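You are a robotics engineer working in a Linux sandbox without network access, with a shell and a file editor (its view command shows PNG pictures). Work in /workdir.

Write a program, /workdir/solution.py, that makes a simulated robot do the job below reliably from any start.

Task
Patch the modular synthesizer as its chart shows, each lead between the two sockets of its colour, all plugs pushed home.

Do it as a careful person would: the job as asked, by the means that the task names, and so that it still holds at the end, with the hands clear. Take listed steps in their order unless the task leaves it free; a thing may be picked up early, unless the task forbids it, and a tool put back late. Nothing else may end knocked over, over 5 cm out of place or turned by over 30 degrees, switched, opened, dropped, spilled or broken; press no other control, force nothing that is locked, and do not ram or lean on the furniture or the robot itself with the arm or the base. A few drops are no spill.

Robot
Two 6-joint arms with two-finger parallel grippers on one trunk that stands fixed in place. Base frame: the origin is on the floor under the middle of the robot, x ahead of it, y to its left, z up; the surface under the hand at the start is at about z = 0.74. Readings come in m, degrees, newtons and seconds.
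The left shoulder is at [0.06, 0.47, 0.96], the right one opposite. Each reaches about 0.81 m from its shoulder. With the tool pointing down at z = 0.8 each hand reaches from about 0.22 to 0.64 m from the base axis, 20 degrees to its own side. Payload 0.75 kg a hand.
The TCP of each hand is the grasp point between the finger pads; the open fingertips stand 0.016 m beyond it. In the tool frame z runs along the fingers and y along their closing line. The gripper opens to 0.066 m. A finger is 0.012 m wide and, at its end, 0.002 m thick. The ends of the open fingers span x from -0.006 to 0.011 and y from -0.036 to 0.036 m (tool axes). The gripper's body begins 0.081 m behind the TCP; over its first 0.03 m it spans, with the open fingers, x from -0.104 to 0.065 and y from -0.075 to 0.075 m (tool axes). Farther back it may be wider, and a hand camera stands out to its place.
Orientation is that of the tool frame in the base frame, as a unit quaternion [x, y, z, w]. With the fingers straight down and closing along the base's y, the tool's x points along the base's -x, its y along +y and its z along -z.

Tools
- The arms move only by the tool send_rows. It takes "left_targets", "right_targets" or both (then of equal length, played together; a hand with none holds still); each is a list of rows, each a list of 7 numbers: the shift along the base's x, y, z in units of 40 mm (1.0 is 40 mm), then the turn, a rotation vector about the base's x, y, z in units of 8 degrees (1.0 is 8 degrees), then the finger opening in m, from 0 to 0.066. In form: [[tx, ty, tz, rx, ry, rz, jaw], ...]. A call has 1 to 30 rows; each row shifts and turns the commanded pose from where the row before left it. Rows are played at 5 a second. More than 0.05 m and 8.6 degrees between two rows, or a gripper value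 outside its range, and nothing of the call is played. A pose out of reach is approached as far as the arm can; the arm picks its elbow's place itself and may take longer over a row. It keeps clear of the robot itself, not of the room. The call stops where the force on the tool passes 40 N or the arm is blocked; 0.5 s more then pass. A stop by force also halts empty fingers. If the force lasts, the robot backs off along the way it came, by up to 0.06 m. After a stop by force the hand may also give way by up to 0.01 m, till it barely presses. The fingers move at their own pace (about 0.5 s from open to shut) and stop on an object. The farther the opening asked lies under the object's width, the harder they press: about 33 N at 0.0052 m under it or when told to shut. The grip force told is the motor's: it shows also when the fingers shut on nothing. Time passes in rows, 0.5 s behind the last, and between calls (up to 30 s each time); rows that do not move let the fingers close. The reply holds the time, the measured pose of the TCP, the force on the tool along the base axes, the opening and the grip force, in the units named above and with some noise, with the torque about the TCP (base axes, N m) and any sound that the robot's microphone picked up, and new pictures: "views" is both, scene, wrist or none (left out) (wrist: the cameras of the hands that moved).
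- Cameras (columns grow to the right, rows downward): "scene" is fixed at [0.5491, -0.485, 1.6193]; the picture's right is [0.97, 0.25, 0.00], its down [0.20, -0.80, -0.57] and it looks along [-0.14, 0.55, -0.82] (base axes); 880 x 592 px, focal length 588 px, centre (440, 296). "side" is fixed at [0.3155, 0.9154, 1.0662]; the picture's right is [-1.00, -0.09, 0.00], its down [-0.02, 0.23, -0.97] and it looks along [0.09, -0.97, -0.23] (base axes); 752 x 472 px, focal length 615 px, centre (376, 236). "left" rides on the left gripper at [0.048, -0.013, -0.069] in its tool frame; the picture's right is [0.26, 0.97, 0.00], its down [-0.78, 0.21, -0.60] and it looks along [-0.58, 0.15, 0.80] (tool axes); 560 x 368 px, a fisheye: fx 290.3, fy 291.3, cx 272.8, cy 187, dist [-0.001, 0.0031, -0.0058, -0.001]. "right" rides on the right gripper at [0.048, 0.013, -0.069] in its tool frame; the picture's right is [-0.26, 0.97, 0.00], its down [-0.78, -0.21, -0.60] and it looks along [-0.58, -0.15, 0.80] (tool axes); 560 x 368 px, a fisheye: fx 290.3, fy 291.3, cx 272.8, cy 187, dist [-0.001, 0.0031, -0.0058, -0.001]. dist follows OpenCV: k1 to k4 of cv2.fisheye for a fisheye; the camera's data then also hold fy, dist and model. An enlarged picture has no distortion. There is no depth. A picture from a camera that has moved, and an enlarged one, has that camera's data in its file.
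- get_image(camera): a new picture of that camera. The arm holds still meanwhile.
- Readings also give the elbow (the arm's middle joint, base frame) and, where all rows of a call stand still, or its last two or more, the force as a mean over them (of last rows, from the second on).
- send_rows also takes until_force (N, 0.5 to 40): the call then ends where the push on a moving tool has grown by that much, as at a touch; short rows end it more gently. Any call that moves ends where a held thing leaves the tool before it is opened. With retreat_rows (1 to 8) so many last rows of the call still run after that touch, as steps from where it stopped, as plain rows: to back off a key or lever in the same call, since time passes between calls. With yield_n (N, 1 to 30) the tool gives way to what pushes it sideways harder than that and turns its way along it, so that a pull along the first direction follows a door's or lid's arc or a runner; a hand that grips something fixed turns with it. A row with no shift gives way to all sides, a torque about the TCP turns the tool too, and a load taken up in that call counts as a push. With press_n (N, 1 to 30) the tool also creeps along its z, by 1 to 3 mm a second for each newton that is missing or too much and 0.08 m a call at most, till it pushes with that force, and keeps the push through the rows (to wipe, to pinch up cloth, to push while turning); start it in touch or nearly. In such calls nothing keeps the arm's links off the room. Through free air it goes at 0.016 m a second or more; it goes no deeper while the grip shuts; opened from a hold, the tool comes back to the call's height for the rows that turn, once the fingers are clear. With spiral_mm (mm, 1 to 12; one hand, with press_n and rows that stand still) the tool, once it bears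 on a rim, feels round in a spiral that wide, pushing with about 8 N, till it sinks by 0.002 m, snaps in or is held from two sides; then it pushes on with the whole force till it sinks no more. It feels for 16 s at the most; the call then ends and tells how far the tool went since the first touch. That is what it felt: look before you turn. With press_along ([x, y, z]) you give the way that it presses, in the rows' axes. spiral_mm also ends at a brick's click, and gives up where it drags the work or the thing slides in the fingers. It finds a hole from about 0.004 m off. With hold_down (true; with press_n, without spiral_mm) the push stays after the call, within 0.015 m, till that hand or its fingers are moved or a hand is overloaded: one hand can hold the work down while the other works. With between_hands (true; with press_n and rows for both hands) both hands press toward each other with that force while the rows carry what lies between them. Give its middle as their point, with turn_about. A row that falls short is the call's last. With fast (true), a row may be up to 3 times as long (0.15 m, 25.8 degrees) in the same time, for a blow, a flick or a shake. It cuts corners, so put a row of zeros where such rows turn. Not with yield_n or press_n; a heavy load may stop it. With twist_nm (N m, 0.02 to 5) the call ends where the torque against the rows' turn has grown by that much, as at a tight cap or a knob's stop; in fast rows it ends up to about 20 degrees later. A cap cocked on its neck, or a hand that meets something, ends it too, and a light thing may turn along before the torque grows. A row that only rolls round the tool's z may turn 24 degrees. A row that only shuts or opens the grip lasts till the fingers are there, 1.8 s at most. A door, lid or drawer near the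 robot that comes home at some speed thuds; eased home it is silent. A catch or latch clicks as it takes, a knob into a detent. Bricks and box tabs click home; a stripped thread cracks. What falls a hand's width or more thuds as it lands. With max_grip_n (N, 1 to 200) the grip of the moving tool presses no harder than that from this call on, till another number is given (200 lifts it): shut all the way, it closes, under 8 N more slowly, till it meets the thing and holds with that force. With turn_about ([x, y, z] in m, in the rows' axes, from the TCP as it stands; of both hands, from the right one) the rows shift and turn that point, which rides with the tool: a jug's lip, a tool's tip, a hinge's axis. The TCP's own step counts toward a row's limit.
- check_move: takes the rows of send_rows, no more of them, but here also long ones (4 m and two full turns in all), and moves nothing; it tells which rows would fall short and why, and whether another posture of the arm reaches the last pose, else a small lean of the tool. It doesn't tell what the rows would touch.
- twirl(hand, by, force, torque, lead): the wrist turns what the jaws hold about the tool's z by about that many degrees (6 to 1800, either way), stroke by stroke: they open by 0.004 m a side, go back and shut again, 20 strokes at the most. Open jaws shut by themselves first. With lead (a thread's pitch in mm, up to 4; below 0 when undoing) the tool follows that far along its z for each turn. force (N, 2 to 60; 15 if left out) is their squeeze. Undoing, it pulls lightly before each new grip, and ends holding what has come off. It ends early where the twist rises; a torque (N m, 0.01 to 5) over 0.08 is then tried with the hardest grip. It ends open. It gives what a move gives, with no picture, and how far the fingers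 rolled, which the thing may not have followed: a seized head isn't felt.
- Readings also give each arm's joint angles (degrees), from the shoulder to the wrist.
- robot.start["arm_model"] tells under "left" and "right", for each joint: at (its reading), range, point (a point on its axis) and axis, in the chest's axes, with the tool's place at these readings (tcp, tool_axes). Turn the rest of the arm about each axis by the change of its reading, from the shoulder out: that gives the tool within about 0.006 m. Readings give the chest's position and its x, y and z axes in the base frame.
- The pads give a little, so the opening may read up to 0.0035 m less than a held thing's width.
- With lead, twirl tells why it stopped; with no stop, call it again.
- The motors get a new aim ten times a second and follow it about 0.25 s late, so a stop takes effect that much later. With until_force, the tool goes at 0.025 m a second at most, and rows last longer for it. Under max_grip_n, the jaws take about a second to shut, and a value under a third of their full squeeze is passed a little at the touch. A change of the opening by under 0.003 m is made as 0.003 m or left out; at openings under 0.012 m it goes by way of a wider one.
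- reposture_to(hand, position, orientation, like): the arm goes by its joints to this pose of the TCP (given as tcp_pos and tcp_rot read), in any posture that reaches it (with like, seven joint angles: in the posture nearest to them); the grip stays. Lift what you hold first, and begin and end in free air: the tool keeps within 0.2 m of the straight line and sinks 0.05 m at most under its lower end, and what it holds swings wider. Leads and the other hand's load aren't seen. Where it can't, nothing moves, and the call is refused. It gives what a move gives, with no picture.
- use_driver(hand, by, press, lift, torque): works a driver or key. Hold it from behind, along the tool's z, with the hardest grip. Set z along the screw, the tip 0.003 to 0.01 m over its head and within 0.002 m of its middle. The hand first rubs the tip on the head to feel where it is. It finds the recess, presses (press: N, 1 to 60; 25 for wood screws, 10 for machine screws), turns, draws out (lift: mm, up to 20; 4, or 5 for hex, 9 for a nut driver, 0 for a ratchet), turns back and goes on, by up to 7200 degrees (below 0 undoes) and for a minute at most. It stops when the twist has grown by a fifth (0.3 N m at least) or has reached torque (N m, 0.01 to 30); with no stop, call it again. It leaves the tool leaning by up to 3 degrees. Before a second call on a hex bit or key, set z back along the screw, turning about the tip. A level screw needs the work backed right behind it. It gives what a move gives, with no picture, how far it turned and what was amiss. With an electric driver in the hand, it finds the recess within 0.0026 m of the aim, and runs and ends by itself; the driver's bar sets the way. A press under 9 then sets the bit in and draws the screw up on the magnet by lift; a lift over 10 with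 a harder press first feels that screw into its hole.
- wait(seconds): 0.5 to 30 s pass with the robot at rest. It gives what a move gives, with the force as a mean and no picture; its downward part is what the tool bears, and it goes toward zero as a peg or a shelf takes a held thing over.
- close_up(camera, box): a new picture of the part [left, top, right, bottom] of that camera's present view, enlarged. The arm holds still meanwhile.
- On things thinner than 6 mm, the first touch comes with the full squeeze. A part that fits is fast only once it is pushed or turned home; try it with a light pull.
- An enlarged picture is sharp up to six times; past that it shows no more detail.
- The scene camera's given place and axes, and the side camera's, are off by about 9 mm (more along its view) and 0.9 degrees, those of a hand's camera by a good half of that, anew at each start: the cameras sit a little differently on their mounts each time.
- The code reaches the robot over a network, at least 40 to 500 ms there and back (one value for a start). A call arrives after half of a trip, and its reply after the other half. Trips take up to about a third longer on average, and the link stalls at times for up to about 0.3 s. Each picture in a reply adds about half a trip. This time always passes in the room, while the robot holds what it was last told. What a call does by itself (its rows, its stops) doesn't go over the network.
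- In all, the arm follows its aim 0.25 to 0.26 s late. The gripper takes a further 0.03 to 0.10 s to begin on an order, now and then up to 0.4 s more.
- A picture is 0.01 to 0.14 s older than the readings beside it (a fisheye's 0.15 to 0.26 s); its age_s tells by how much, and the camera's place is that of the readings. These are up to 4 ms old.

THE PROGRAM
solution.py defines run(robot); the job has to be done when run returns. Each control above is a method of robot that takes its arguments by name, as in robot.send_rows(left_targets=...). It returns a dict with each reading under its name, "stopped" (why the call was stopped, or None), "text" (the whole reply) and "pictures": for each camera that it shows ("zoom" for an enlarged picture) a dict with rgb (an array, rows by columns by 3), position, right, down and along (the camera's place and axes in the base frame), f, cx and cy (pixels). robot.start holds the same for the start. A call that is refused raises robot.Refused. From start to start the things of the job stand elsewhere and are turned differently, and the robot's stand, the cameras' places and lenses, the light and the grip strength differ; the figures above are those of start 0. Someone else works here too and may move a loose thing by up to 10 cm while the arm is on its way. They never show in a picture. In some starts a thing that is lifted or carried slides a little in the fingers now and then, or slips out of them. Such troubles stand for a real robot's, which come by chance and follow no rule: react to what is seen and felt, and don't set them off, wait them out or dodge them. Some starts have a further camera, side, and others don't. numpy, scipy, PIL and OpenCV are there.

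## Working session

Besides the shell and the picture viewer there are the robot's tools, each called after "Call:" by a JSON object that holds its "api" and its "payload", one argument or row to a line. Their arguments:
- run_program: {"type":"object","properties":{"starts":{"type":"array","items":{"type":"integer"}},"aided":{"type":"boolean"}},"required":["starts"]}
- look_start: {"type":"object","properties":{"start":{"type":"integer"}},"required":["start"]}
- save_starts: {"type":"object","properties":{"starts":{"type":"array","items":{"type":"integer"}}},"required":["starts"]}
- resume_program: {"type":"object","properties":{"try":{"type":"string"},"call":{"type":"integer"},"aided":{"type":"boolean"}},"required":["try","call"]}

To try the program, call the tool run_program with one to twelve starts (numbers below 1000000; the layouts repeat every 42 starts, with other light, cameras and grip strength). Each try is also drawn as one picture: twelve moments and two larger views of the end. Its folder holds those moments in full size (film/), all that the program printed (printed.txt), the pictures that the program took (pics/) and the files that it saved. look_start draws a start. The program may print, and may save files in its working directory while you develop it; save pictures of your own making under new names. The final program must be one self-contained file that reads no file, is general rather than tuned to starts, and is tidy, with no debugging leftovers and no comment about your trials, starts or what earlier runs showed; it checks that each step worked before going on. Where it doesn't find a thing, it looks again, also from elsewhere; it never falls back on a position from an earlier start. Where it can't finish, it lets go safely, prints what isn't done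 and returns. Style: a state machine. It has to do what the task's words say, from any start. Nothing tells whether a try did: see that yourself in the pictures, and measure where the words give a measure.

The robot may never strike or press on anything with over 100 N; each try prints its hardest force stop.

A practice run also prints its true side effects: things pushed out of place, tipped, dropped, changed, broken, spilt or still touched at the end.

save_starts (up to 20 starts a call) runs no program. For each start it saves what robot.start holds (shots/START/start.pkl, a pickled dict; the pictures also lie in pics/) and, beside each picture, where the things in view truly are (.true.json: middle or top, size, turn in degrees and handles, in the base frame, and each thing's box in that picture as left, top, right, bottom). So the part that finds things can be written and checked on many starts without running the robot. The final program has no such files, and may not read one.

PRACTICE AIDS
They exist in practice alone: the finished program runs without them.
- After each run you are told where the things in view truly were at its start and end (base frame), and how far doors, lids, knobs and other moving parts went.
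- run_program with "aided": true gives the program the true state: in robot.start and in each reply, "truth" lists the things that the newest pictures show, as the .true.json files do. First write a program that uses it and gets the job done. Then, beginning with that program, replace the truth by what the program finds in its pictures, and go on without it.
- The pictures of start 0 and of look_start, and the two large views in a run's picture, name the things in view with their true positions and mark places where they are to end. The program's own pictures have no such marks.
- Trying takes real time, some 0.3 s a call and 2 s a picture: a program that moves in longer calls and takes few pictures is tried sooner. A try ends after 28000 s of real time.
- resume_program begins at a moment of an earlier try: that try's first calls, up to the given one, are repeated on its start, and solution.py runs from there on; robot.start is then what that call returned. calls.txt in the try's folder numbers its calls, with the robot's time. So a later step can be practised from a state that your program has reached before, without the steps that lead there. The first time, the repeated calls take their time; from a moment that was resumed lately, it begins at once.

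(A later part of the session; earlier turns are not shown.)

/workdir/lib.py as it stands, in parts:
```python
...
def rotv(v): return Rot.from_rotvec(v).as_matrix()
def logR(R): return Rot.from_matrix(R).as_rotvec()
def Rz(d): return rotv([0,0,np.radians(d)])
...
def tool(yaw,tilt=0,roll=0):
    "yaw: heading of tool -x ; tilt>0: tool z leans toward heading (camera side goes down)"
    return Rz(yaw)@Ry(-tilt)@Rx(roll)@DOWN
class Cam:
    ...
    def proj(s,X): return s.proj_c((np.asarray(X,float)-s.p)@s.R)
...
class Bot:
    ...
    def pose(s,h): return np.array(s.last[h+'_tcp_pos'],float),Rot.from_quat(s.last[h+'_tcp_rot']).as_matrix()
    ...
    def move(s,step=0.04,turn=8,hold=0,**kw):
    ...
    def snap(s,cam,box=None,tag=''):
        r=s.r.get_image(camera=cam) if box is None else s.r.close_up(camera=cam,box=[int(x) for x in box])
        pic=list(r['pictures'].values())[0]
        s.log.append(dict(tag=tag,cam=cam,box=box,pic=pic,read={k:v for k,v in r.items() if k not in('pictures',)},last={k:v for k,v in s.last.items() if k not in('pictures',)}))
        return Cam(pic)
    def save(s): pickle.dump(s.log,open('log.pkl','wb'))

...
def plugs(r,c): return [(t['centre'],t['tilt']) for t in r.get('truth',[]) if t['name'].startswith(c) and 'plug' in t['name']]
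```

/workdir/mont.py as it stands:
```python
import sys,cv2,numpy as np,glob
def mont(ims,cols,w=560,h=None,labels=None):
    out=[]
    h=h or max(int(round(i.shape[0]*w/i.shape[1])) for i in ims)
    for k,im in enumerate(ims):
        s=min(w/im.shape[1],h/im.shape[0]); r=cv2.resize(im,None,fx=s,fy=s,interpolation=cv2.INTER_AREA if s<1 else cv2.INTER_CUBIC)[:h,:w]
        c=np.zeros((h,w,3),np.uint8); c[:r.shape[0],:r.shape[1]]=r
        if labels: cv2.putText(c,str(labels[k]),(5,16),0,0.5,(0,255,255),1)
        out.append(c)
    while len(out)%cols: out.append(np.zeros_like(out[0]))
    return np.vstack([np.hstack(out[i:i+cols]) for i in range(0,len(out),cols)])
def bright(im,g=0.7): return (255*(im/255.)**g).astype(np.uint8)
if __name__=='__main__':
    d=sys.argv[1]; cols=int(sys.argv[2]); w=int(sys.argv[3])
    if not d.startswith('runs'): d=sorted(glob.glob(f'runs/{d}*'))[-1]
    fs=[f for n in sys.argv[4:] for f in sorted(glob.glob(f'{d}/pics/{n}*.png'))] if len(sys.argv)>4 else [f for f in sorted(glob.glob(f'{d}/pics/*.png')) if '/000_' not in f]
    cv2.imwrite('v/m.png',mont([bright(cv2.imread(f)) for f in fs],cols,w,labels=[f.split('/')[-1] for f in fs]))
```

View /workdir/v/m.png

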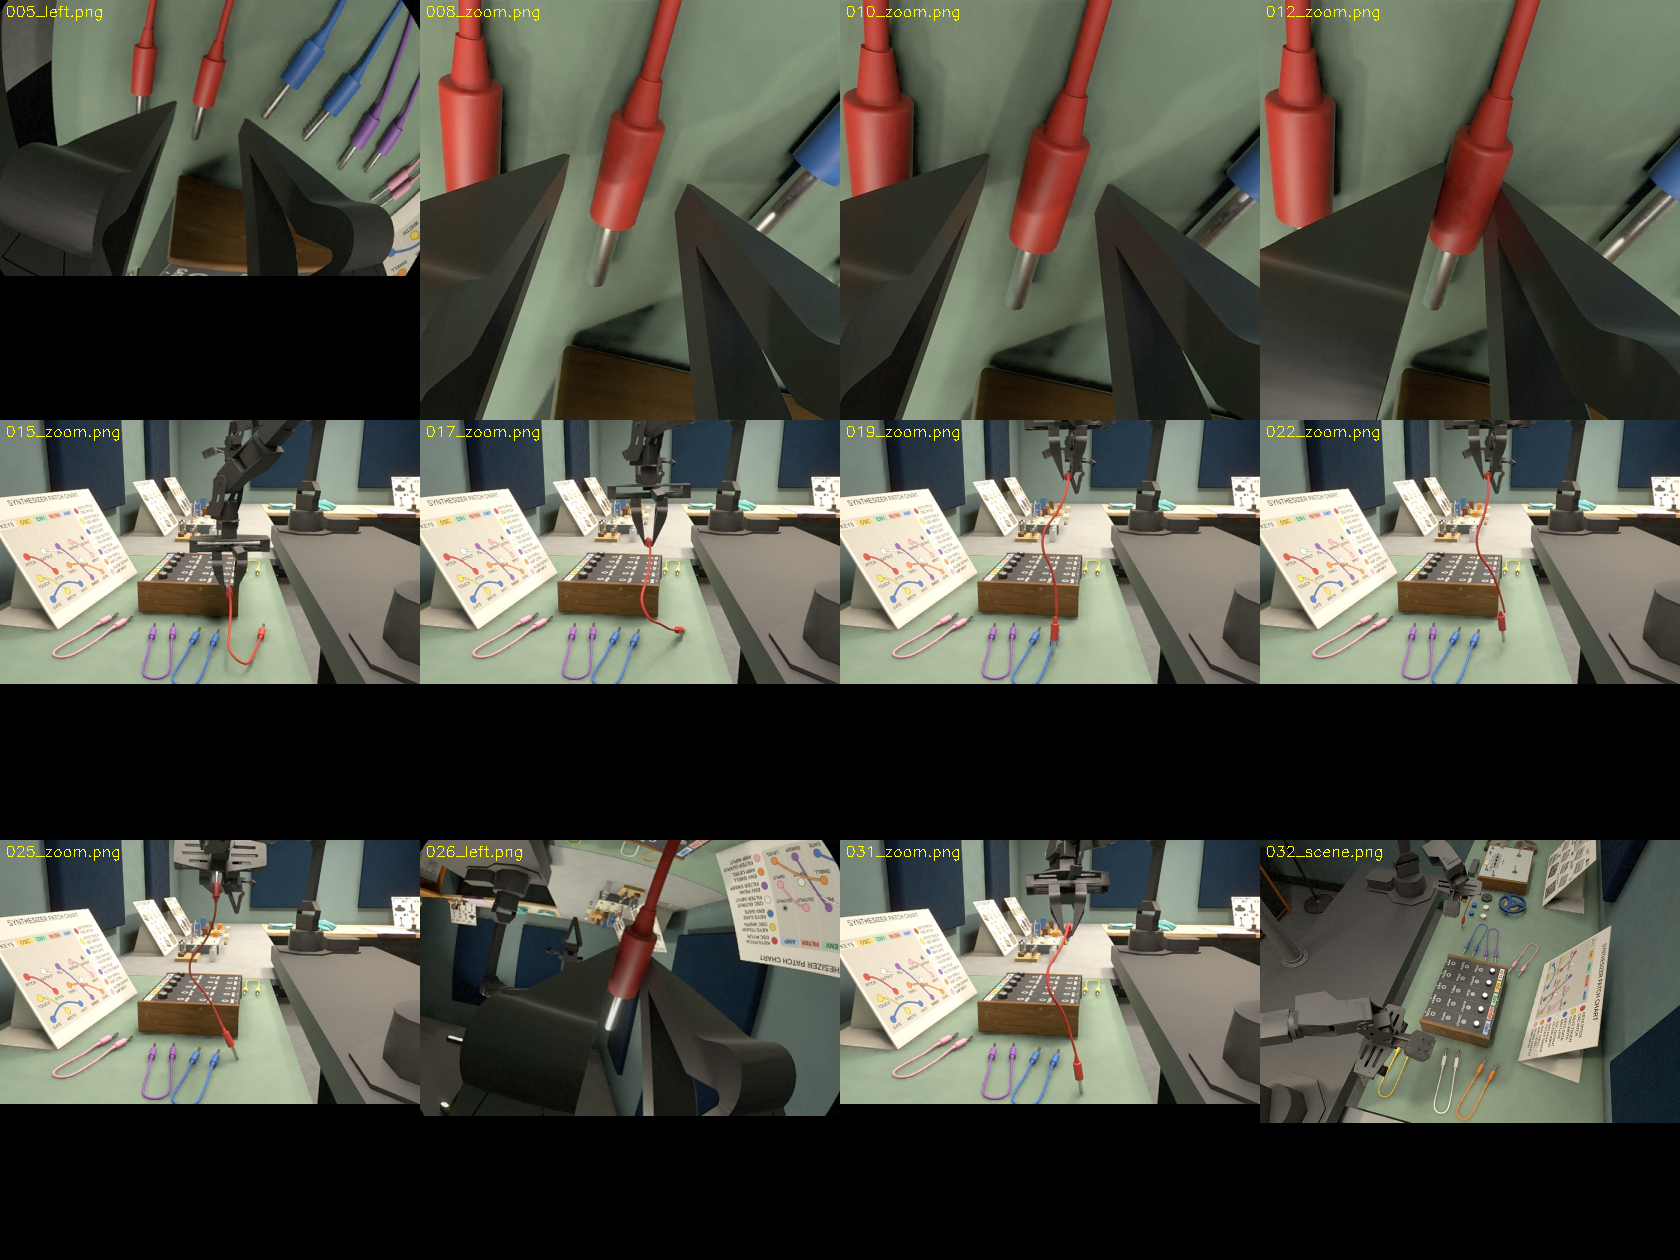

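```bash
cd /workdir
cat > solution.py <<'EOF'
import sys, os, time
sys.path.insert(0,'/workdir')
from lib import *
A=np.array
def run(robot):
    b=Bot(robot); t0=time.time()
    def look(c,n=1):
        for i in range(n):
            t=time.time(); b.snap('side',[150,0,650,460]); t1=time.time(); r=robot.wait(seconds=0.5); print('   truth',r['clock'],plugs(b.log[-1]['read'],c),round(t1-t,2),round(time.time()-t1,2))
    try:
        b.move(right=([0.33,-0.3,1.0],tool(0)))
        R=tool(-84)
        b.go(left=(A([0.3145,0.224,0.80]),R,0.03))
        b.move(left=(b.cmd['left'][0]-[0,0,0.035],))
        b.move(left=(b.cmd['left'][0]-[0,0,0.015],),step=0.004,until_force=6)
        b.grip('left',0.0)
        b.snap('left',[140,60,420,300])
        b.move(left=(A([0.31,0.27,0.95]),R))
        b.move(left=(A([0.28,0.2,1.15]),tool(-84,40)),step=0.015)
        print(time.time()-t0)
        look('red',4)
        robot.wait(seconds=5); look('red',4)
        t=time.time(); robot.wait(seconds=10); print(time.time()-t); look('red',4)
        b.snap('scene',[200,0,600,300])
        b.move(right=([0.28,0.0,0.92],tool(90,70)))
        b.snap('right'); b.snap('right',[80,0,480,368])
        b.move(left=(A([0.28,0.2,1.2]),tool(-84,85)),step=0.015)
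        robot.wait(seconds=5);  b.snap('right',[80,0,480,368]); look('red',2)
    finally: b.save()
EOF
```

```text
(no output)
```

Call:
{"api": "run_program", "payload": {
  "starts": [0],
  "aided": true
}}

```text
start 0: the program ran to its end; ended at 59 s after 46 calls; force stops 0; side effects: sy red b is still touched; picture: runs/005_start0/film.png
truly, at the start (base frame, m): red synthesizer lead middle [0.281, 0.341, 0.743]; red synthesizer plug middle [0.272, 0.24, 0.747], turned 42.0 degrees; red synthesizer plug middle [0.312, 0.244, 0.747], turned 159.0 degrees; yellow synthesizer lead middle [0.265, -0.291, 0.743]; yellow synthesizer plug middle [0.253, -0.19, 0.747], turned 121.0 degrees; yellow synthesizer plug middle [0.293, -0.193, 0.747], turned 51.0 degrees; blue synthesizer lead middle [0.392, 0.373, 0.743]; blue synthesizer plug middle [0.359, 0.276, 0.747], turned 27.0 degrees; blue synthesizer plug middle [0.398, 0.271, 0.747], turned 144.0 degrees; white synthesizer lead middle [0.434, -0.294, 0.743]; white synthesizer plug middle [0.406, -0.196, 0.747], turned 131.0 degrees; white synthesizer plug middle [0.446, -0.193, 0.747], turned 60.0 degrees; purple synthesizer lead middle [0.454, 0.357, 0.743]; purple synthesizer plug middle [0.446, 0.255, 0.747], turned 42.0 degrees; purple synthesizer plug middle [0.486, 0.26, 0.747], turned 159.0 degrees; orange synthesizer lead middle [0.517, -0.295, 0.743]
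truly, at the end (base frame, m): red synthesizer lead middle [0.297, 0.197, 1.011]; red synthesizer plug middle [0.278, 0.194, 0.846], turned 103.0 degrees; red synthesizer plug middle [0.286, 0.191, 1.177], turned 99.0 degrees; yellow synthesizer lead middle [0.265, -0.291, 0.743]; yellow synthesizer plug middle [0.253, -0.19, 0.747], turned 121.0 degrees; yellow synthesizer plug middle [0.293, -0.193, 0.747], turned 51.0 degrees; blue synthesizer lead middle [0.392, 0.373, 0.743]; blue synthesizer plug middle [0.359, 0.276, 0.747], turned 27.0 degrees; blue synthesizer plug middle [0.398, 0.271, 0.747], turned 144.0 degrees; white synthesizer lead middle [0.434, -0.294, 0.743]; white synthesizer plug middle [0.406, -0.196, 0.747], turned 131.0 degrees; white synthesizer plug middle [0.446, -0.193, 0.747], turned 60.0 degrees; purple synthesizer lead middle [0.454, 0.357, 0.743]; purple synthesizer plug middle [0.446, 0.255, 0.747], turned 42.0 degrees; purple synthesizer plug middle [0.486, 0.26, 0.747], turned 159.0 degrees; orange synthesizer lead middle [0.517, -0.295, 0.743]
19.3, 0.0, 119.2, 0.2, 41.4, -40.3]
t=6.6 left p=[0.3143 0.2233 0.7652] err=[-0.4  0.6  6.1] rot=[-0.8  0.7  0.1] F=[2.6, -2.0, 3.7] w=0.03 g=0.1 q=[44.1, 24.5, 0.0, 119.8, 0.1, 35.7, -40.3]
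STOP stopped in row 4 (left hand): the force on the tool changed by as much as was asked; the commanded pose now lies on the row's line, as far along as the tool got
t=8.1 left p=[0.3136 0.2238 0.7556] err=[0. 0. 0.] rot=[0. 0. 0.] F=[1.2, -0.3, -0.5] w=0.03 g=0.1 q=[44.2, 26.0, 0.0, 119.8, -0.1, 34.2, -40.0]
t=9.3 left p=[0.3131 0.2239 0.7556] err=[-0.5  0.1  0. ] rot=[0.2 0.  0.1] F=[4.2, -4.2, 0.4] w=0.0047 g=33.1 q=[44.3, 26.0, 0.0, 119.9, -0.3, 34.3, -39.7]
t=11.0 left p=[0.3067 0.2713 0.9431] err=[-3.3  1.3 -6.9] rot=[ 0.9  1.  -0.1] F=[-0.6, 0.4, -6.2] w=0.0047 g=33.2 q=[38.9, -2.5, 0.0, 116.0, -0.2, 67.9, -45.1]
t=14.6 left p=[0.2818 0.1979 1.141 ] err=[ 1.8 -2.1 -9. ] rot=[ 1.5  0.9 -0.3] F=[-0.3, -0.4, -5.5] w=0.0047 g=33.1 q=[35.0, -18.6, 0.0, 102.1, 30.1, 72.2, -52.0]
10.90535283088684
   truth 15.8 [([0.256, 0.268, 0.816], 8), ([0.282, 0.208, 1.122], 128)] 0.82 1.06
   truth 17.0 [([0.266, 0.269, 0.815], 6), ([0.282, 0.208, 1.123], 129)] 1.1 2.07
   truth 18.2 [([0.267, 0.27, 0.815], 6), ([0.282, 0.208, 1.123], 129)] 1.37 1.46
   truth 19.4 [([0.269, 0.27, 0.815], 5), ([0.282, 0.208, 1.123], 129)] 1.14 1.34
   truth 26.2 [([0.269, 0.269, 0.816], 5), ([0.282, 0.208, 1.125], 129)] 2.23 1.43
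   truth 27.4 [([0.269, 0.269, 0.817], 5), ([0.282, 0.208, 1.125], 129)] 1.15 1.35
   truth 28.7 [([0.269, 0.269, 0.817], 5), ([0.282, 0.208, 1.126], 129)] 1.04 1.23
   truth 29.9 [([0.269, 0.269, 0.817], 5), ([0.282, 0.208, 1.126], 129)] 0.91 0.94
6.850626468658447
   truth 41.6 [([0.269, 0.269, 0.818], 5), ([0.282, 0.208, 1.127], 129)] 0.95 0.96
   truth 42.9 [([0.269, 0.269, 0.818], 5), ([0.282, 0.208, 1.127], 129)] 0.7 0.73
   truth 44.1 [([0.269, 0.269, 0.818], 5), ([0.282, 0.208, 1.127], 129)] 0.72 0.74
   truth 45.3 [([0.269, 0.269, 0.818], 5), ([0.282, 0.208, 1.127], 129)] 0.67 0.81
t=48.9 right p=[ 0.2784 -0.0054  0.9183] err=[-1.6 -5.4 -1.7] rot=[-1.3  1.   0.3] F=[-4.7, -6.6, 3.3] w=0.0659 g=0.1 q=[51.6, 20.6, 0.0, 119.1, 118.3, 41.9, -141.3]
t=50.9 left p=[0.2826 0.1962 1.1984] err=[ 2.6 -3.8 -1.6] rot=[0.8 0.2 0.2] F=[5.0, -1.8, 3.7] w=0.0047 g=33.3 q=[20.7, -26.8, 0.0, 123.7, 86.9, 62.7, -94.6]
   truth 57.9 [([0.278, 0.194, 0.847], 6), ([0.286, 0.191, 1.177], 174)] 0.64 0.82
   truth 59.1 [([0.278, 0.194, 0.846], 6), ([0.286, 0.191, 1.177], 174)] 0.63 0.73
```

```bash
cd /workdir; d=$(ls -d runs/* | tail -1); ls $d/pics/*.png | xargs -n1 basename | tr '\n' ' '; python3 - <<'EOF'
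import pickle,cv2
from mont import *
L=pickle.load(open('runs/005_start0/log.pkl','rb'))
cv2.imwrite('v/m.png',mont([bright(L[i]['pic']['rgb'][:,:,::-1]) for i in (0,13,14,15,16,17)],3,480))
EOF
```

```text
000_left.png 000_right.png 000_scene.png 000_side.png 008_zoom.png 012_zoom.png 014_zoom.png 017_zoom.png 019_zoom.png 023_zoom.png 025_zoom.png 027_zoom.png 029_zoom.png 033_zoom.png 035_zoom.png 037_zoom.png 039_zoom.png 041_zoom.png 044_right.png 045_zoom.png 049_zoom.png 050_zoom.png 052_zoom.png 
```

View /workdir/v/m.png

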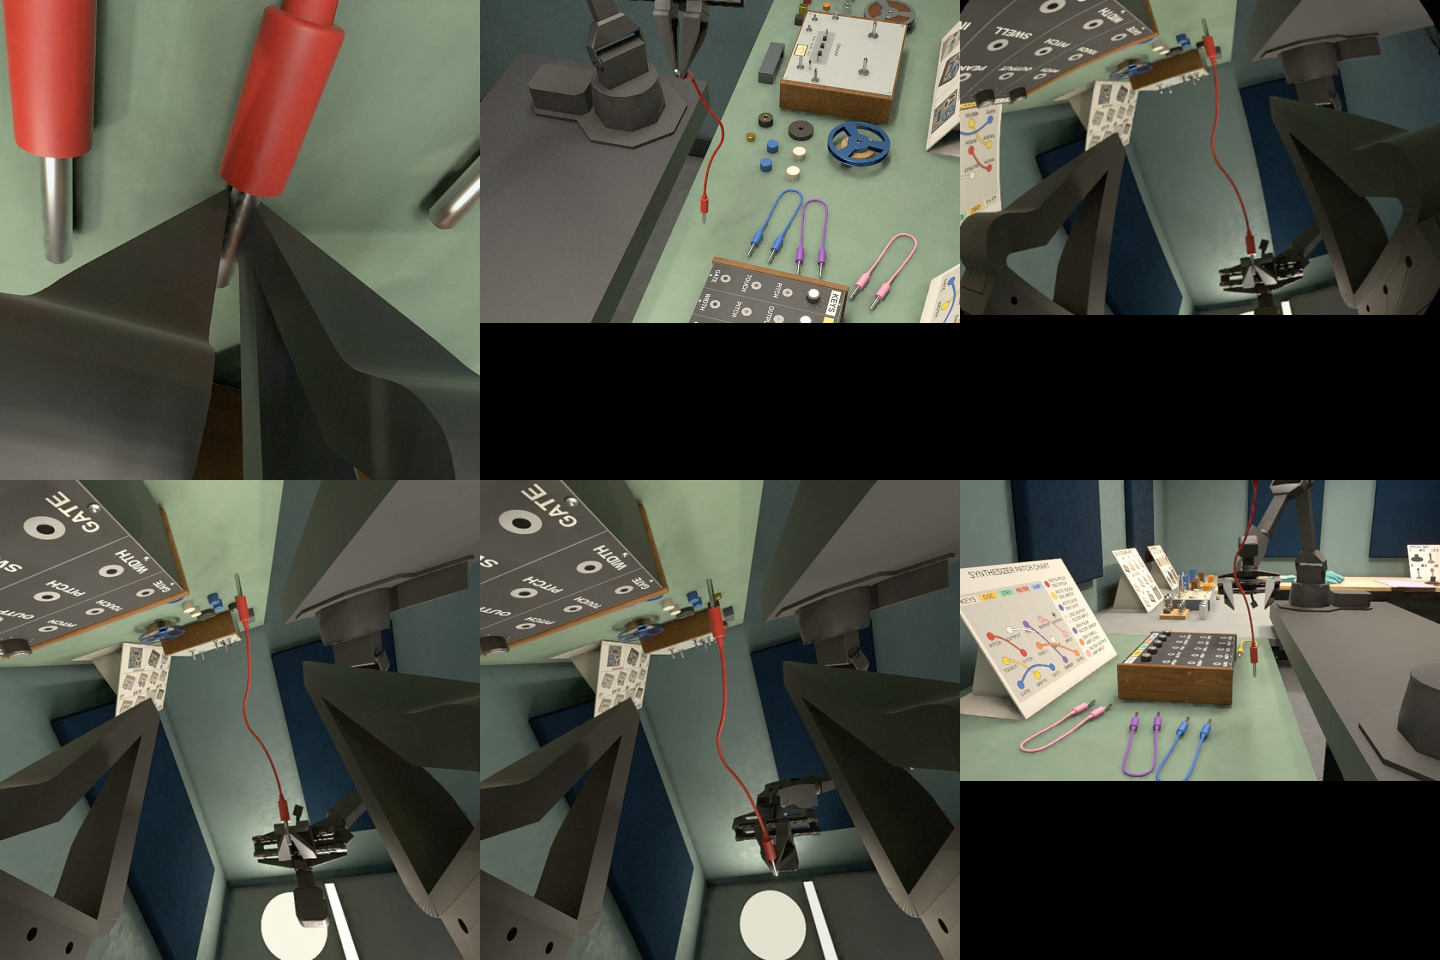

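```bash
cd /workdir
cat > vis.py <<'EOF'
from lib import *
from scipy.optimize import least_squares
from scipy import ndimage as ndi
PANEL_Z=0.815; COL=0.055; ROW=0.0525; RING=0.007
def grid(col=None,row=None):
    col=col or COL; row=row or ROW
    return np.array([[(1-r)*row,(2-c)*col,0] for c in range(5) for r in range(3)])
def sample(cam,X,img=None):
    uv=cam.proj(X).astype(np.float32); img=cam.rgb if img is None else img
    ok=((X-cam.p)@cam.R[:,2]>0.005)
    uv[~ok]=-10
    return cv2.remap(img,uv[...,0],uv[...,1],cv2.INTER_LINEAR)
def plane_pts(p,R,hx,hy,res):
    xs=np.arange(-round(hx/res),round(hx/res)+1)*res; ys=np.arange(-round(hy/res),round(hy/res)+1)*res
    return p+xs[:,None,None]*R[:,0]+ys[None,:,None]*R[:,1]
def ring_response(g,res):
    n=int(0.0115/res); r=np.hypot(*np.mgrid[-n:n+1,-n:n+1])*res; ang=np.arctan2(*np.mgrid[-n:n+1,-n:n+1])
    L=np.log(g.astype(np.float32)+12); parts=[]
    for k in range(6):
        sec=np.cos(ang-k*np.pi/3)>0.8
        a=((r>0.004)&(r<0.0066)&sec).astype(np.float32); b=((r>0.008)&(r<0.0108)&sec).astype(np.float32)
        parts.append(cv2.filter2D(L,-1,a/a.sum()-b/b.sum()))
    parts=np.array(parts)
    return np.clip(parts.mean(0)-parts.std(0),0,1)
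def peak(m):
    i,j=np.unravel_index(m.argmax(),m.shape)
    if not(0<i<m.shape[0]-1 and 0<j<m.shape[1]-1): return None
    d=lambda a,b,c:0.5*(a-c)/min(a-2*b+c,-1e-9)
    return np.array([i+d(*m[i-1:i+2,j]),j+d(*m[i,j-1:j+2])]),m[i,j]
def fit_pose(cam,P,uv,p,R,sp=0.03,sr=0.1):
    def res(x):
        return np.r_[(cam.proj(P@(rotv(x[3:])@R).T+p+x[:3])-uv).ravel(),x[:3]/sp,x[3:]/sr]
    s=least_squares(res,np.zeros(6),loss='soft_l1',f_scale=1.0,x_scale=[1e-3]*3+[1e-2]*3)
    return p+s.x[:3],rotv(s.x[3:])@R,np.linalg.norm(s.fun[:-6].reshape(-1,2),axis=1)
def find_panel(cam,dbg=None):
    gray=cv2.cvtColor(cam.rgb,cv2.COLOR_RGB2GRAY); res=0.001
    X=plane_pts(np.array([0.42,0,PANEL_Z]),np.eye(3),0.25,0.4,res)
    resp=ring_response(sample(cam,X,gray),res); m=np.minimum(cv2.dilate(resp,np.ones((9,9))),0.45)[::3,::3]
    G=grid(); best=(0,)
    for yaw in range(-44,45,2):
        for sc in(0.92,0.96,1,1.04,1.08):
            o=np.round(G@Rz(yaw).T*sc/(3*res)).astype(int); mp=np.pad(m,60); h,w=m.shape
            S=sum(mp[60+a:60+a+h,60+b:60+b+w] for a,b,_ in o)
            if S.max()>best[0]: best=(S.max(),yaw,sc,np.unravel_index(S.argmax(),S.shape))
    _,yaw,sc,(i,j)=best; p=cam.p+(X[3*i,3*j]-cam.p)/sc; R=Rz(yaw)
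    for reach in(0.012,0.005,0.003):
        P=[];uv=[]
        for g in G:
            Y=plane_pts(p+R@g,R,reach+0.012,reach+0.012,0.0005); n=24
            pk=peak(ring_response(sample(cam,Y,gray),0.0005)[n:-n,n:-n])
            if pk and pk[1]>0.12:
                P.append(g); uv.append(cam.proj(p+R@(g+np.r_[pk[0]*0.0005-reach,0])))
        if len(P)<6: return None
        p,R,e=fit_pose(cam,np.array(P),np.array(uv),p,R)
    return p,R,np.array(P),np.array(uv),e
EOF
cat > t2.py <<'EOF'
from vis import *
import time
np.set_printoptions(suppress=True,precision=3,linewidth=150)
out=[]
for s in range(30):
    st=pickle.load(open(f'shots/{s}/start.pkl','rb')); line=f'{s}'
    for c in ('left','right','scene'):
        cam=Cam(st['pictures'][c]); r=find_panel(cam)
        if r and len(r[2])>=12 and r[4].mean()<0.6:
            line+=f' {c[0]} {r[0]} {np.degrees(logR(r[1])).round(0)} n{len(r[2])} e{r[4].mean():.2f}'; out.append((s,c,r))
    print(line)
pickle.dump(out,open('v/panels.pkl','wb'))
EOF
time python3 t2.py
```

```text
0 l [0.408 0.025 0.806] [1. 0. 0.] n15 e0.07 r [0.401 0.018 0.805] [-0. -1. -1.] n12 e0.05 s [0.379 0.013 0.802] [-1.  1. -1.] n15 e0.06
1 l [ 0.355 -0.09   0.824] [-1. -0.  4.] n14 e0.22 r [ 0.359 -0.088  0.811] [-0.  3.  2.] n15 e0.13 s [ 0.366 -0.101  0.795] [ 0. -0.  4.] n15 e0.03
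2 s [ 0.46  -0.032  0.81 ] [-1. -1.  3.] n15 e0.03
3 r [ 0.432 -0.023  0.815] [1. 1. 6.] n12 e0.27 s [ 0.44  -0.016  0.81 ] [ 1. -0.  4.] n15 e0.04
4 l [0.516 0.119 0.813] [-1. -2. -1.] n12 e0.23
5
6 r [ 0.365 -0.075  0.809] [-1. -1. -3.] n14 e0.09 s [ 0.352 -0.041  0.814] [-0.  0. -2.] n15 e0.03
7 s [0.512 0.041 0.821] [-0. -1. -9.] n15 e0.03
8 r [ 0.406 -0.064  0.81 ] [3. 0. 3.] n13 e0.11 s [ 0.404 -0.063  0.823] [ 0. -0.  6.] n15 e0.03
9 l [ 0.372 -0.034  0.816] [-0.  1.  4.] n14 e0.23 r [ 0.372 -0.023  0.812] [1. 2. 5.] n14 e0.22 s [ 0.37  -0.028  0.798] [1. 0. 3.] n15 e0.06
10 r [ 0.415 -0.031  0.82 ] [ 3.  1. -1.] n13 e0.07 s [ 0.424 -0.038  0.823] [ 0.  1. -0.] n15 e0.03
11 l [0.347 0.012 0.821] [-2.  1. -5.] n14 e0.10 r [0.366 0.025 0.807] [-1. -3. -7.] n13 e0.44 s [0.365 0.036 0.812] [ 1. -1. -6.] n15 e0.05
12 s [0.474 0.029 0.83 ] [ 1. -0. -2.] n15 e0.03
13 l [ 0.412 -0.006  0.818] [-2.  2. -4.] n14 e0.27 s [0.424 0.014 0.822] [-0.  0. -0.] n15 e0.03
14 s [0.468 0.011 0.828] [-1. -1. -4.] n15 e0.03
15 r [ 0.479 -0.049  0.798] [-3.  3.  1.] n12 e0.15 s [ 0.491 -0.043  0.817] [-0.  0.  2.] n15 e0.03
16 s [0.498 0.012 0.799] [-1. -1.  3.] n15 e0.02
17 s [0.482 0.01  0.806] [ 1. -0.  4.] n15 e0.03
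18 r [ 0.426 -0.078  0.812] [3. 3. 3.] n13 e0.16 s [ 0.437 -0.084  0.788] [-1. -0.  2.] n15 e0.05
19 l [0.421 0.02  0.805] [ 2. -5. -6.] n15 e0.08 r [0.412 0.032 0.815] [ 1. -3. -2.] n13 e0.15 s [0.401 0.012 0.811] [ 1.  0. -3.] n15 e0.06
20 l [ 0.396 -0.092  0.816] [-2. -0.  3.] n15 e0.11 r [ 0.382 -0.071  0.81 ] [2. 0. 3.] n14 e0.13 s [ 0.383 -0.042  0.806] [0. 0. 1.] n15 e0.03
21 r [0.396 0.02  0.812] [ 2.  2. -1.] n12 e0.45 s [0.352 0.038 0.794] [-1.  1.  1.] n14 e0.02
22 r [ 0.458 -0.069  0.814] [-1. -0.  3.] n13 e0.34 s [ 0.451 -0.033  0.826] [1. 1. 1.] n15 e0.03
23 l [ 0.382 -0.046  0.832] [-4.  2. -1.] n12 e0.41 r [ 0.385 -0.025  0.811] [ 1.  2. -6.] n12 e0.09 s [ 0.401 -0.028  0.818] [-1. -0. -4.] n15 e0.03
24 r [ 0.453 -0.03   0.817] [ 0. -1.  6.] n13 e0.04 s [ 0.455 -0.035  0.818] [ 0. -1.  5.] n15 e0.03
25 r [ 0.402 -0.044  0.805] [ 2.  2. -8.] n12 e0.10 s [ 0.395 -0.028  0.81 ] [-1.  0. -4.] n15 e0.03
26 l [ 0.408 -0.121  0.809] [ 1.  0. -4.] n15 e0.18 r [ 0.409 -0.117  0.804] [ 1.  1. -4.] n14 e0.08 s [ 0.387 -0.1    0.81 ] [-0.  1. -1.] n15 e0.04
27 r [ 0.365 -0.009  0.822] [ 2.  1. -4.] n15 e0.56 s [ 0.364 -0.03   0.805] [ 1.  1. -5.] n15 e0.07
28 l [0.414 0.018 0.803] [ 1. -3.  5.] n12 e0.19 s [0.404 0.012 0.779] [-2. -0.  4.] n15 e0.04
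29 l [ 0.455 -0.023  0.794] [ 2. -0.  3.] n15 e0.16 s [ 0.442 -0.023  0.813] [-0.  0.  3.] n15 e0.03
real	0m34.499s
user	0m33.695s
sys	0m0.942s
```

```bash
cd /workdir; cat > t3.py <<'EOF'
from vis import *
out=pickle.load(open('v/panels.pkl','rb'))
A=[];Z={'scene':[],'hand':[]}
for s,c,r in out:
    if r[4].mean()>0.15: continue
    cam=Cam(pickle.load(open(f'shots/{s}/start.pkl','rb'))['pictures'][c])
    p,R,P,uv,e=r
    f=lambda x:(cam.proj((P*[1+x[6],1,1])@(rotv(x[3:6])@R).T+p+x[:3])-uv).ravel()
    x=least_squares(f,np.zeros(7),loss='soft_l1',f_scale=0.2).x
    A.append(1+x[6]); Z['scene' if c=='scene' else 'hand'].append((p[2],cam.p[2]-p[2]))
print(np.median(A)*ROW,np.std(A))
for k in Z: z=np.array(Z[k]); print(k,len(z),z.mean(0),z.std(0)/np.sqrt(len(z)))
L=pickle.load(open('runs/003_start0/log.pkl','rb'))
cam=Cam(L[0]['pic']); r=find_panel(cam); print(r[0],np.degrees(logR(r[1])),r[4])
cam=Cam(L[3]['pic']); r2=find_panel(cam); print(r2[0],np.degrees(logR(r2[1])),r2[4])
cam=Cam(pickle.load(open('shots/10/start.pkl','rb'))['pictures']['scene']); r=find_panel(cam)
o=sample(cam,plane_pts(r[0],r[1],0.16,0.2,0.0005))[::-1,::-1]
cam=Cam(L[3]['pic']); o2=sample(cam,plane_pts(r2[0],r2[1],0.16,0.2,0.0005))[::-1,::-1]
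cv2.imwrite('v/m.png',np.hstack([o,o2])[:,:,::-1])
EOF
python3 t3.py
```

```text
0.052837077435870294 0.001997471564796722
scene 28 [0.81026133 0.69008509] [0.00227509 0.01607691]
hand 16 [0.81017647 0.30844228] [0.00153311 0.00856181]
[0.39842653 0.02759757 0.8074538 ] [ 2.06221532 -0.11844371 -0.29519963] [0.42074165 0.16831546 0.26834729 0.20209808 0.05159963 0.28340513
 0.31382861 0.14344512 0.14084512 0.18097183 0.33935895 0.08856832]
[0.39923383 0.08192755 0.81121592] [ 2.54480914  0.09057657 -0.33760786] [2.01585626 0.89843902 1.24448332 0.5578588  0.12529807 0.63581637
 1.66790564 0.76692885 0.45916149 2.50188685 0.51858927]
```

View /workdir/v/m.png

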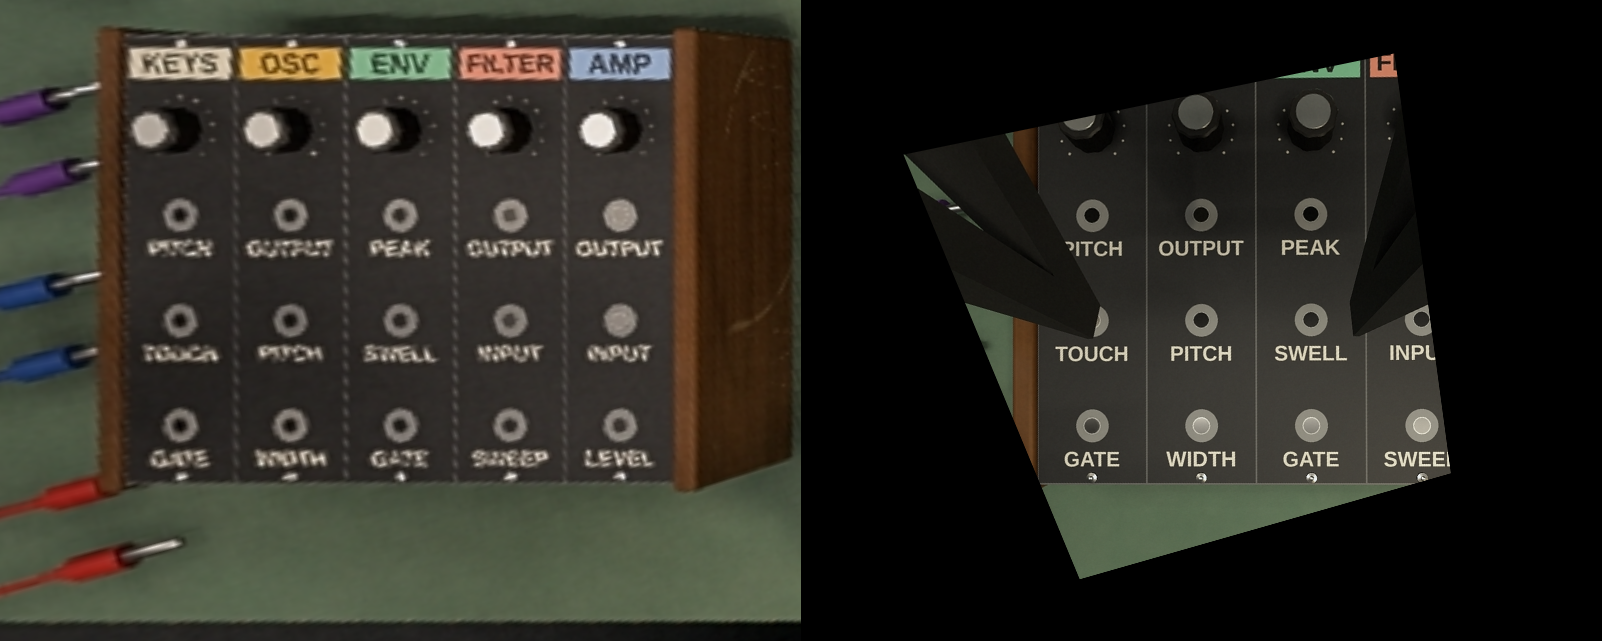

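```bash
cd /workdir; sed -i 's/PANEL_Z=0.815; COL=0.055; ROW=0.0525; RING=0.007/PANEL_Z=0.810; COL=0.055; ROW=0.05284; RING=0.008/; s/(r>0.004)&(r<0.0066)/(r>0.0045)\&(r<0.0076)/; s/(r>0.008)&(r<0.0108)/(r>0.0086)\&(r<0.0114)/' vis.py
cat > t4.py <<'EOF'
from vis import *
from mont import *
L=pickle.load(open('runs/004_start0/log.pkl','rb'))
cam=Cam(L[1]['pic'])
o=sample(cam,plane_pts(np.array([0.312,0.25,0.747]),Rz(6),0.02,0.05,0.0001))
o=bright(o[:,:,::-1]).copy()
for k in range(0,1001,50): cv2.line(o,(k,0),(k,20 if k%100 else 40),(255,255,255),1)
for k in range(0,401,50): cv2.line(o,(0,k),(20,k),(255,255,255),1)
ims=[]
for s in (0,1,2,6,9):
    st=pickle.load(open(f'shots/{s}/start.pkl','rb'))
    im=st['pictures']['left']['rgb'][:,:,::-1]
    ims.append(cv2.resize(bright(im[60:260,120:450],0.6),None,fx=1.0,fy=1.0))
cv2.imwrite('v/m.png',np.vstack([o,cv2.resize(mont(ims+[ims[0]*0],3,330),(1001,404))]))
EOF
python3 t4.py
```

```text
(no output)
```

View /workdir/v/m.png

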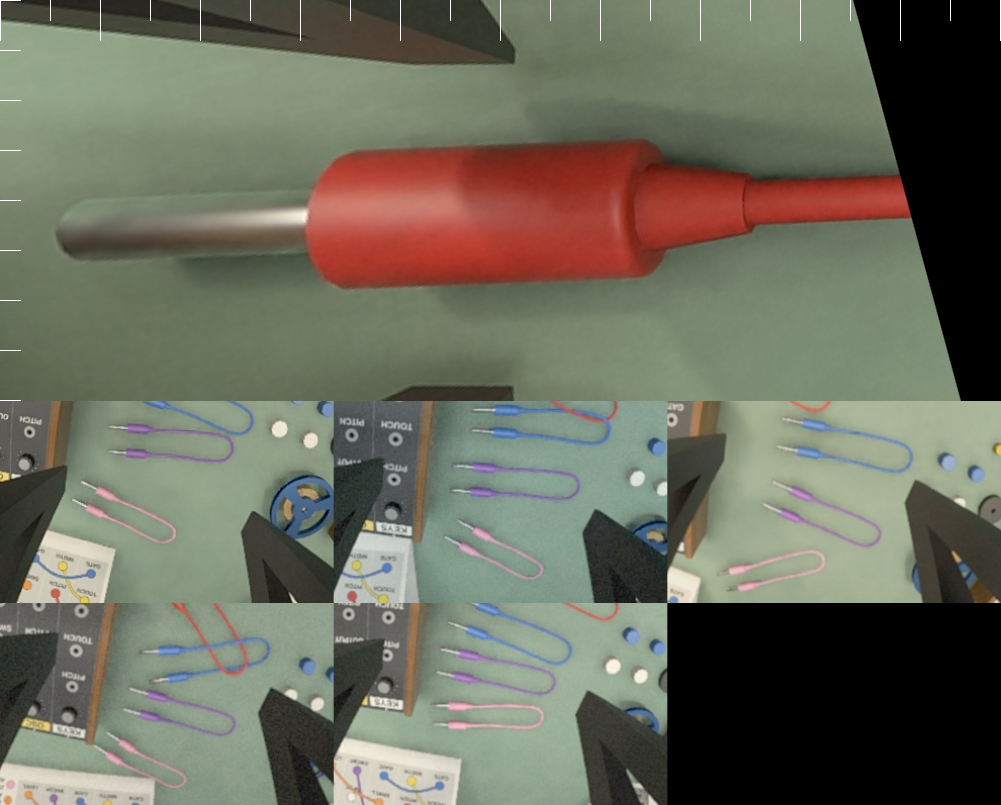

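```bash
cd /workdir
mkdir -p src; cat > src/a_base.py <<'EOF'
import itertools
import math

import cv2
import numpy as np
from scipy import ndimage
from scipy.optimize import least_squares
from scipy.spatial.transform import Rotation

HANDS = ("left", "right")
SIDE = {"left": 1, "right": -1}
OTHER = {"left": "right", "right": "left"}
UP = np.array([0.0, 0.0, 1.0])


def vec(*values):
    return np.array(values, float)


def norm(v):
    return float(np.linalg.norm(v))


def unit(v):
    return v / np.maximum(np.linalg.norm(v, axis=-1, keepdims=True), 1e-12)


def turn(rotvec):
    return Rotation.from_rotvec(rotvec).as_matrix()


def rotvec_of(matrix):
    return Rotation.from_matrix(matrix).as_rotvec()


def rot_y(angle):
    c, s = math.cos(angle), math.sin(angle)
    return np.array([[c, 0, s], [0, 1, 0], [-s, 0, c]])


def rot_z(angle):
    c, s = math.cos(angle), math.sin(angle)
    return np.array([[c, -s, 0], [s, c, 0], [0, 0, 1]])


def turn_onto(a, b):
    """The smallest rotation that takes direction a to direction b."""
    axis = np.cross(a, b)
    return turn(unit(axis) * math.atan2(norm(axis), a @ b))


def degrees_between(a, b):
    return math.degrees(math.atan2(norm(np.cross(a, b)), a @ b))


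def compass(heading):
    return vec(math.cos(math.radians(heading)), math.sin(math.radians(heading)), 0)


def heading_of(v):
    return math.degrees(math.atan2(v[1], v[0]))


def tool(heading, tilt=0.0):
    """Tool axes with the fingers tilted from straight down toward the heading, the camera behind."""
    return rot_z(math.radians(heading)) @ rot_y(math.pi - math.radians(tilt))


class Pose:
    """A rigid frame: origin p and axes R."""

    def __init__(self, p, R):
        self.p, self.R = np.array(p, float), np.array(R, float)

    def __matmul__(self, other):
        return Pose(self.p + self.R @ other.p, self.R @ other.R)

    def inverse(self):
        return Pose(-self.R.T @ self.p, self.R.T)

    def world(self, points):
        return np.asarray(points) @ self.R.T + self.p

    def local(self, points):
        return (np.asarray(points) - self.p) @ self.R

    def shifted(self, by):
        return Pose(self.p + by, self.R)

    def toward(self, other, part):
        return Pose(self.p + part * (other.p - self.p), turn(part * rotvec_of(other.R @ self.R.T)) @ self.R)

    def gap(self, other):
        """Distance in m and angle in degrees to another pose."""
        return norm(other.p - self.p), math.degrees(norm(rotvec_of(other.R @ self.R.T)))


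class Camera:
    """One picture with the geometry of the camera that took it."""

    def __init__(self, picture, shift=0.0):
        u, _, vt = np.linalg.svd(np.array([picture["right"], picture["down"], picture["along"]], float).T)
        self.pose = Pose(np.array(picture["position"]) + shift, u @ vt)
        self.focal = vec(picture["f"], picture.get("fy", picture["f"]))
        self.centre = vec(picture["cx"], picture["cy"])
        self.dist = picture["dist"] if picture.get("model") == "fisheye" else None
        self.rgb = np.ascontiguousarray(picture["rgb"])

    def project(self, points):
        c = self.pose.local(points)
        if self.dist is None:
            scale = 1 / np.maximum(c[..., 2], 1e-4)
        else:
            radius = np.hypot(c[..., 0], c[..., 1]) + 1e-12
            angle = np.arctan2(radius, c[..., 2])
            scale = angle * np.polyval([*self.dist[::-1], 1], angle ** 2) / radius
        return c[..., :2] * scale[..., None] * self.focal + self.centre

    def rays(self, pixels):
        """View directions of the pixels of an undistorted picture."""
        xy = (np.asarray(pixels, float) - self.centre) / self.focal
        return unit(np.concatenate([xy, np.ones_like(xy[..., :1])], -1)) @ self.pose.R.T

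    def sees(self, points, margin=2):
        uv = self.project(points)
        return np.all((uv > margin) & (uv < vec(*self.rgb.shape[1::-1]) - 1 - margin), -1)

    def sample(self, image, points):
        return pixels_at(image, self.project(points))


def pixels_at(image, uv):
    """Interpolated values of an image at any array of pixel positions, zero outside it."""
    flat = np.clip(uv.reshape(-1, 2), -9, 9999).astype(np.float32)
    padded = np.pad(flat, ((0, -len(flat) % 1024), (0, 0))).reshape(-1, 1024, 2)
    values = cv2.remap(image, padded, None, cv2.INTER_LINEAR).reshape(-1, *image.shape[2:])
    return values[:len(flat)].reshape(*uv.shape[:-1], *image.shape[2:])


def plane_points(pose, half_x, half_y, step):
    xs = np.arange(-round(half_x / step), round(half_x / step) + 1) * step
    ys = np.arange(-round(half_y / step), round(half_y / step) + 1) * step
    return pose.p + xs[:, None, None] * pose.R[:, 0] + ys[None, :, None] * pose.R[:, 1]
EOF
cat > src/b_arm.py <<'EOF'
class Arm:
    """Closed-form kinematics of one arm."""

    UPPER, OFFSET, FORE, HAND = 0.3, 0.0595, 0.3, 0.2
    REAL_JOINTS = [0, 1, 3, 4, 5, 6]

    def __init__(self, start, hand):
        model = start["arm_model"][hand]
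        self.shoulder = np.array(model["point"][1]) + start["chest position"]
        self.limits = np.radians(model["range"])[self.REAL_JOINTS]
        self.sign = -SIDE[hand]

    def links(self, q):
        """The elbow, the wrist and the tool's pose at these joint angles."""
        upper = rot_z(self.sign * q[0]) @ rot_y(q[1])
        fore = upper @ rot_y(q[2])
        axes = fore @ rot_z(self.sign * q[3]) @ rot_y(q[4]) @ rot_z(self.sign * q[5])
        elbow = self.shoulder + upper @ vec(self.OFFSET, 0, self.UPPER)
        wrist = elbow + self.FORE * fore[:, 2]
        return elbow, wrist, Pose(wrist + self.HAND * axes[:, 2], axes)

    def forward(self, q):
        return self.links(q)[2]

    def postures(self, pose, spare=0.006):
        """The joint angles that reach the pose, for both ways to bend the wrist."""
        reach = pose.p - self.HAND * pose.R[:, 2] - self.shoulder
        upper, distance = math.hypot(self.UPPER, self.OFFSET), norm(reach)
        if not 0.1 < distance < upper + self.FORE - spare:
            return []
        swing = math.atan2(reach[1], reach[0])
        crank = math.atan2(self.OFFSET, self.UPPER)
        bend = math.acos((distance ** 2 - upper ** 2 - self.FORE ** 2) / (2 * upper * self.FORE))
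        lift = (math.atan2(math.hypot(reach[0], reach[1]), reach[2]) - crank
                - math.atan2(self.FORE * math.sin(bend), upper + self.FORE * math.cos(bend)))
        W = (rot_z(swing) @ rot_y(lift + bend + crank)).T @ pose.R
        pitch = math.acos(min(1, max(-1, W[2, 2])))
        return [vec(self.sign * swing, lift, bend + crank, self.sign * math.atan2(s * W[1, 2], s * W[0, 2]),
                    s * pitch, self.sign * math.atan2(s * W[2, 1], -s * W[2, 0])) for s in (1, -1)]

    def margin(self, q):
        """Degrees left to the nearest joint limit."""
        return math.degrees(min((q - self.limits[:, 0]).min(), (self.limits[:, 1] - q).min()))

    def nearest(self, pose, q, spare=0.006):
        """The joint angles for the pose that continue from q, or None where it is out of reach."""
        options = [q + (other - q + math.pi) % math.tau - math.pi for other in self.postures(pose, spare)]
        return min(options, key=lambda other: norm(other - q), default=None)
EOF
cat > dev.py <<'EOF'
import sys,pickle,time,glob
for f in sorted(glob.glob('/workdir/src/[a-y]_*.py')): exec(compile(open(f).read(),f,'exec'),globals())
np.set_printoptions(suppress=True,precision=4,linewidth=170)
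EOF
cat > solution.py <<'EOF'
import sys, os, time
sys.path.insert(0,'/workdir')
import lib
from dev import *
def run(robot):
    b=lib.Bot(robot); arms={h:Arm(robot.start,h) for h in HANDS}; J=[]
    def mv(**kw):
        b.move(**kw)
        for h in HANDS:
            if h in kw:
                q=np.radians(b.last[h+'_joint angles'])[Arm.REAL_JOINTS]
                J.append((h,arms[h].nearest(Pose(*b.cmd[h]),q),arms[h].nearest(Pose(*b.pose(h)),q),q,b.last[h+'_contact_force'],b.last[h+'_ft_torque']))
    b.show=lambda h:None
    try:
        mv(left=(vec(.36,.28,.97),tool(0,0),0.066),right=(vec(.36,-.28,.97),tool(0,0),0.066))
        for h in HANDS: b.snap(h,[150,60,410,300],'fingers66')
        mv(left=(None,None,0.03),right=(None,None,0.03),hold=3)
        for h in HANDS: b.snap(h,[150,60,410,300],'fingers30')
        mv(left=(None,None,0.066),right=(vec(.30,-.04,1.0),tool(0,10),0.066))
        b.snap('right',[60,0,500,330],'survey')
        mv(right=(vec(.42,-.06,1.02),tool(0,45),0.066))
        b.snap('right',[100,0,460,330],'chart')
        mv(right=(vec(.36,-.08,1.0),tool(90,60),0.066),left=(vec(.36,.06,1.0),tool(0,0),0.014))
        b.snap('right',[150,60,410,300],'finger side'); b.snap('right',[0,0,560,368],'finger side')
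        mv(right=(vec(.33,-.28,1.0),tool(40,20),0.066))
        mv(left=(vec(.42,.06,.90),tool(-40,25)))
        rng=np.random.default_rng(0); p0=b.cmd['left'][0].copy()
        for i in range(24):
            mv(left=(p0+rng.uniform(-1,1,3)*(0.015 if i<12 else 0.005),turn(rng.uniform(-1,1,3)*0.04)@tool(-40,25)),hold=i%2*2)
    finally: b.save(); pickle.dump(J,open('J.pkl','wb'))
EOF
```

```text
(no output)
```

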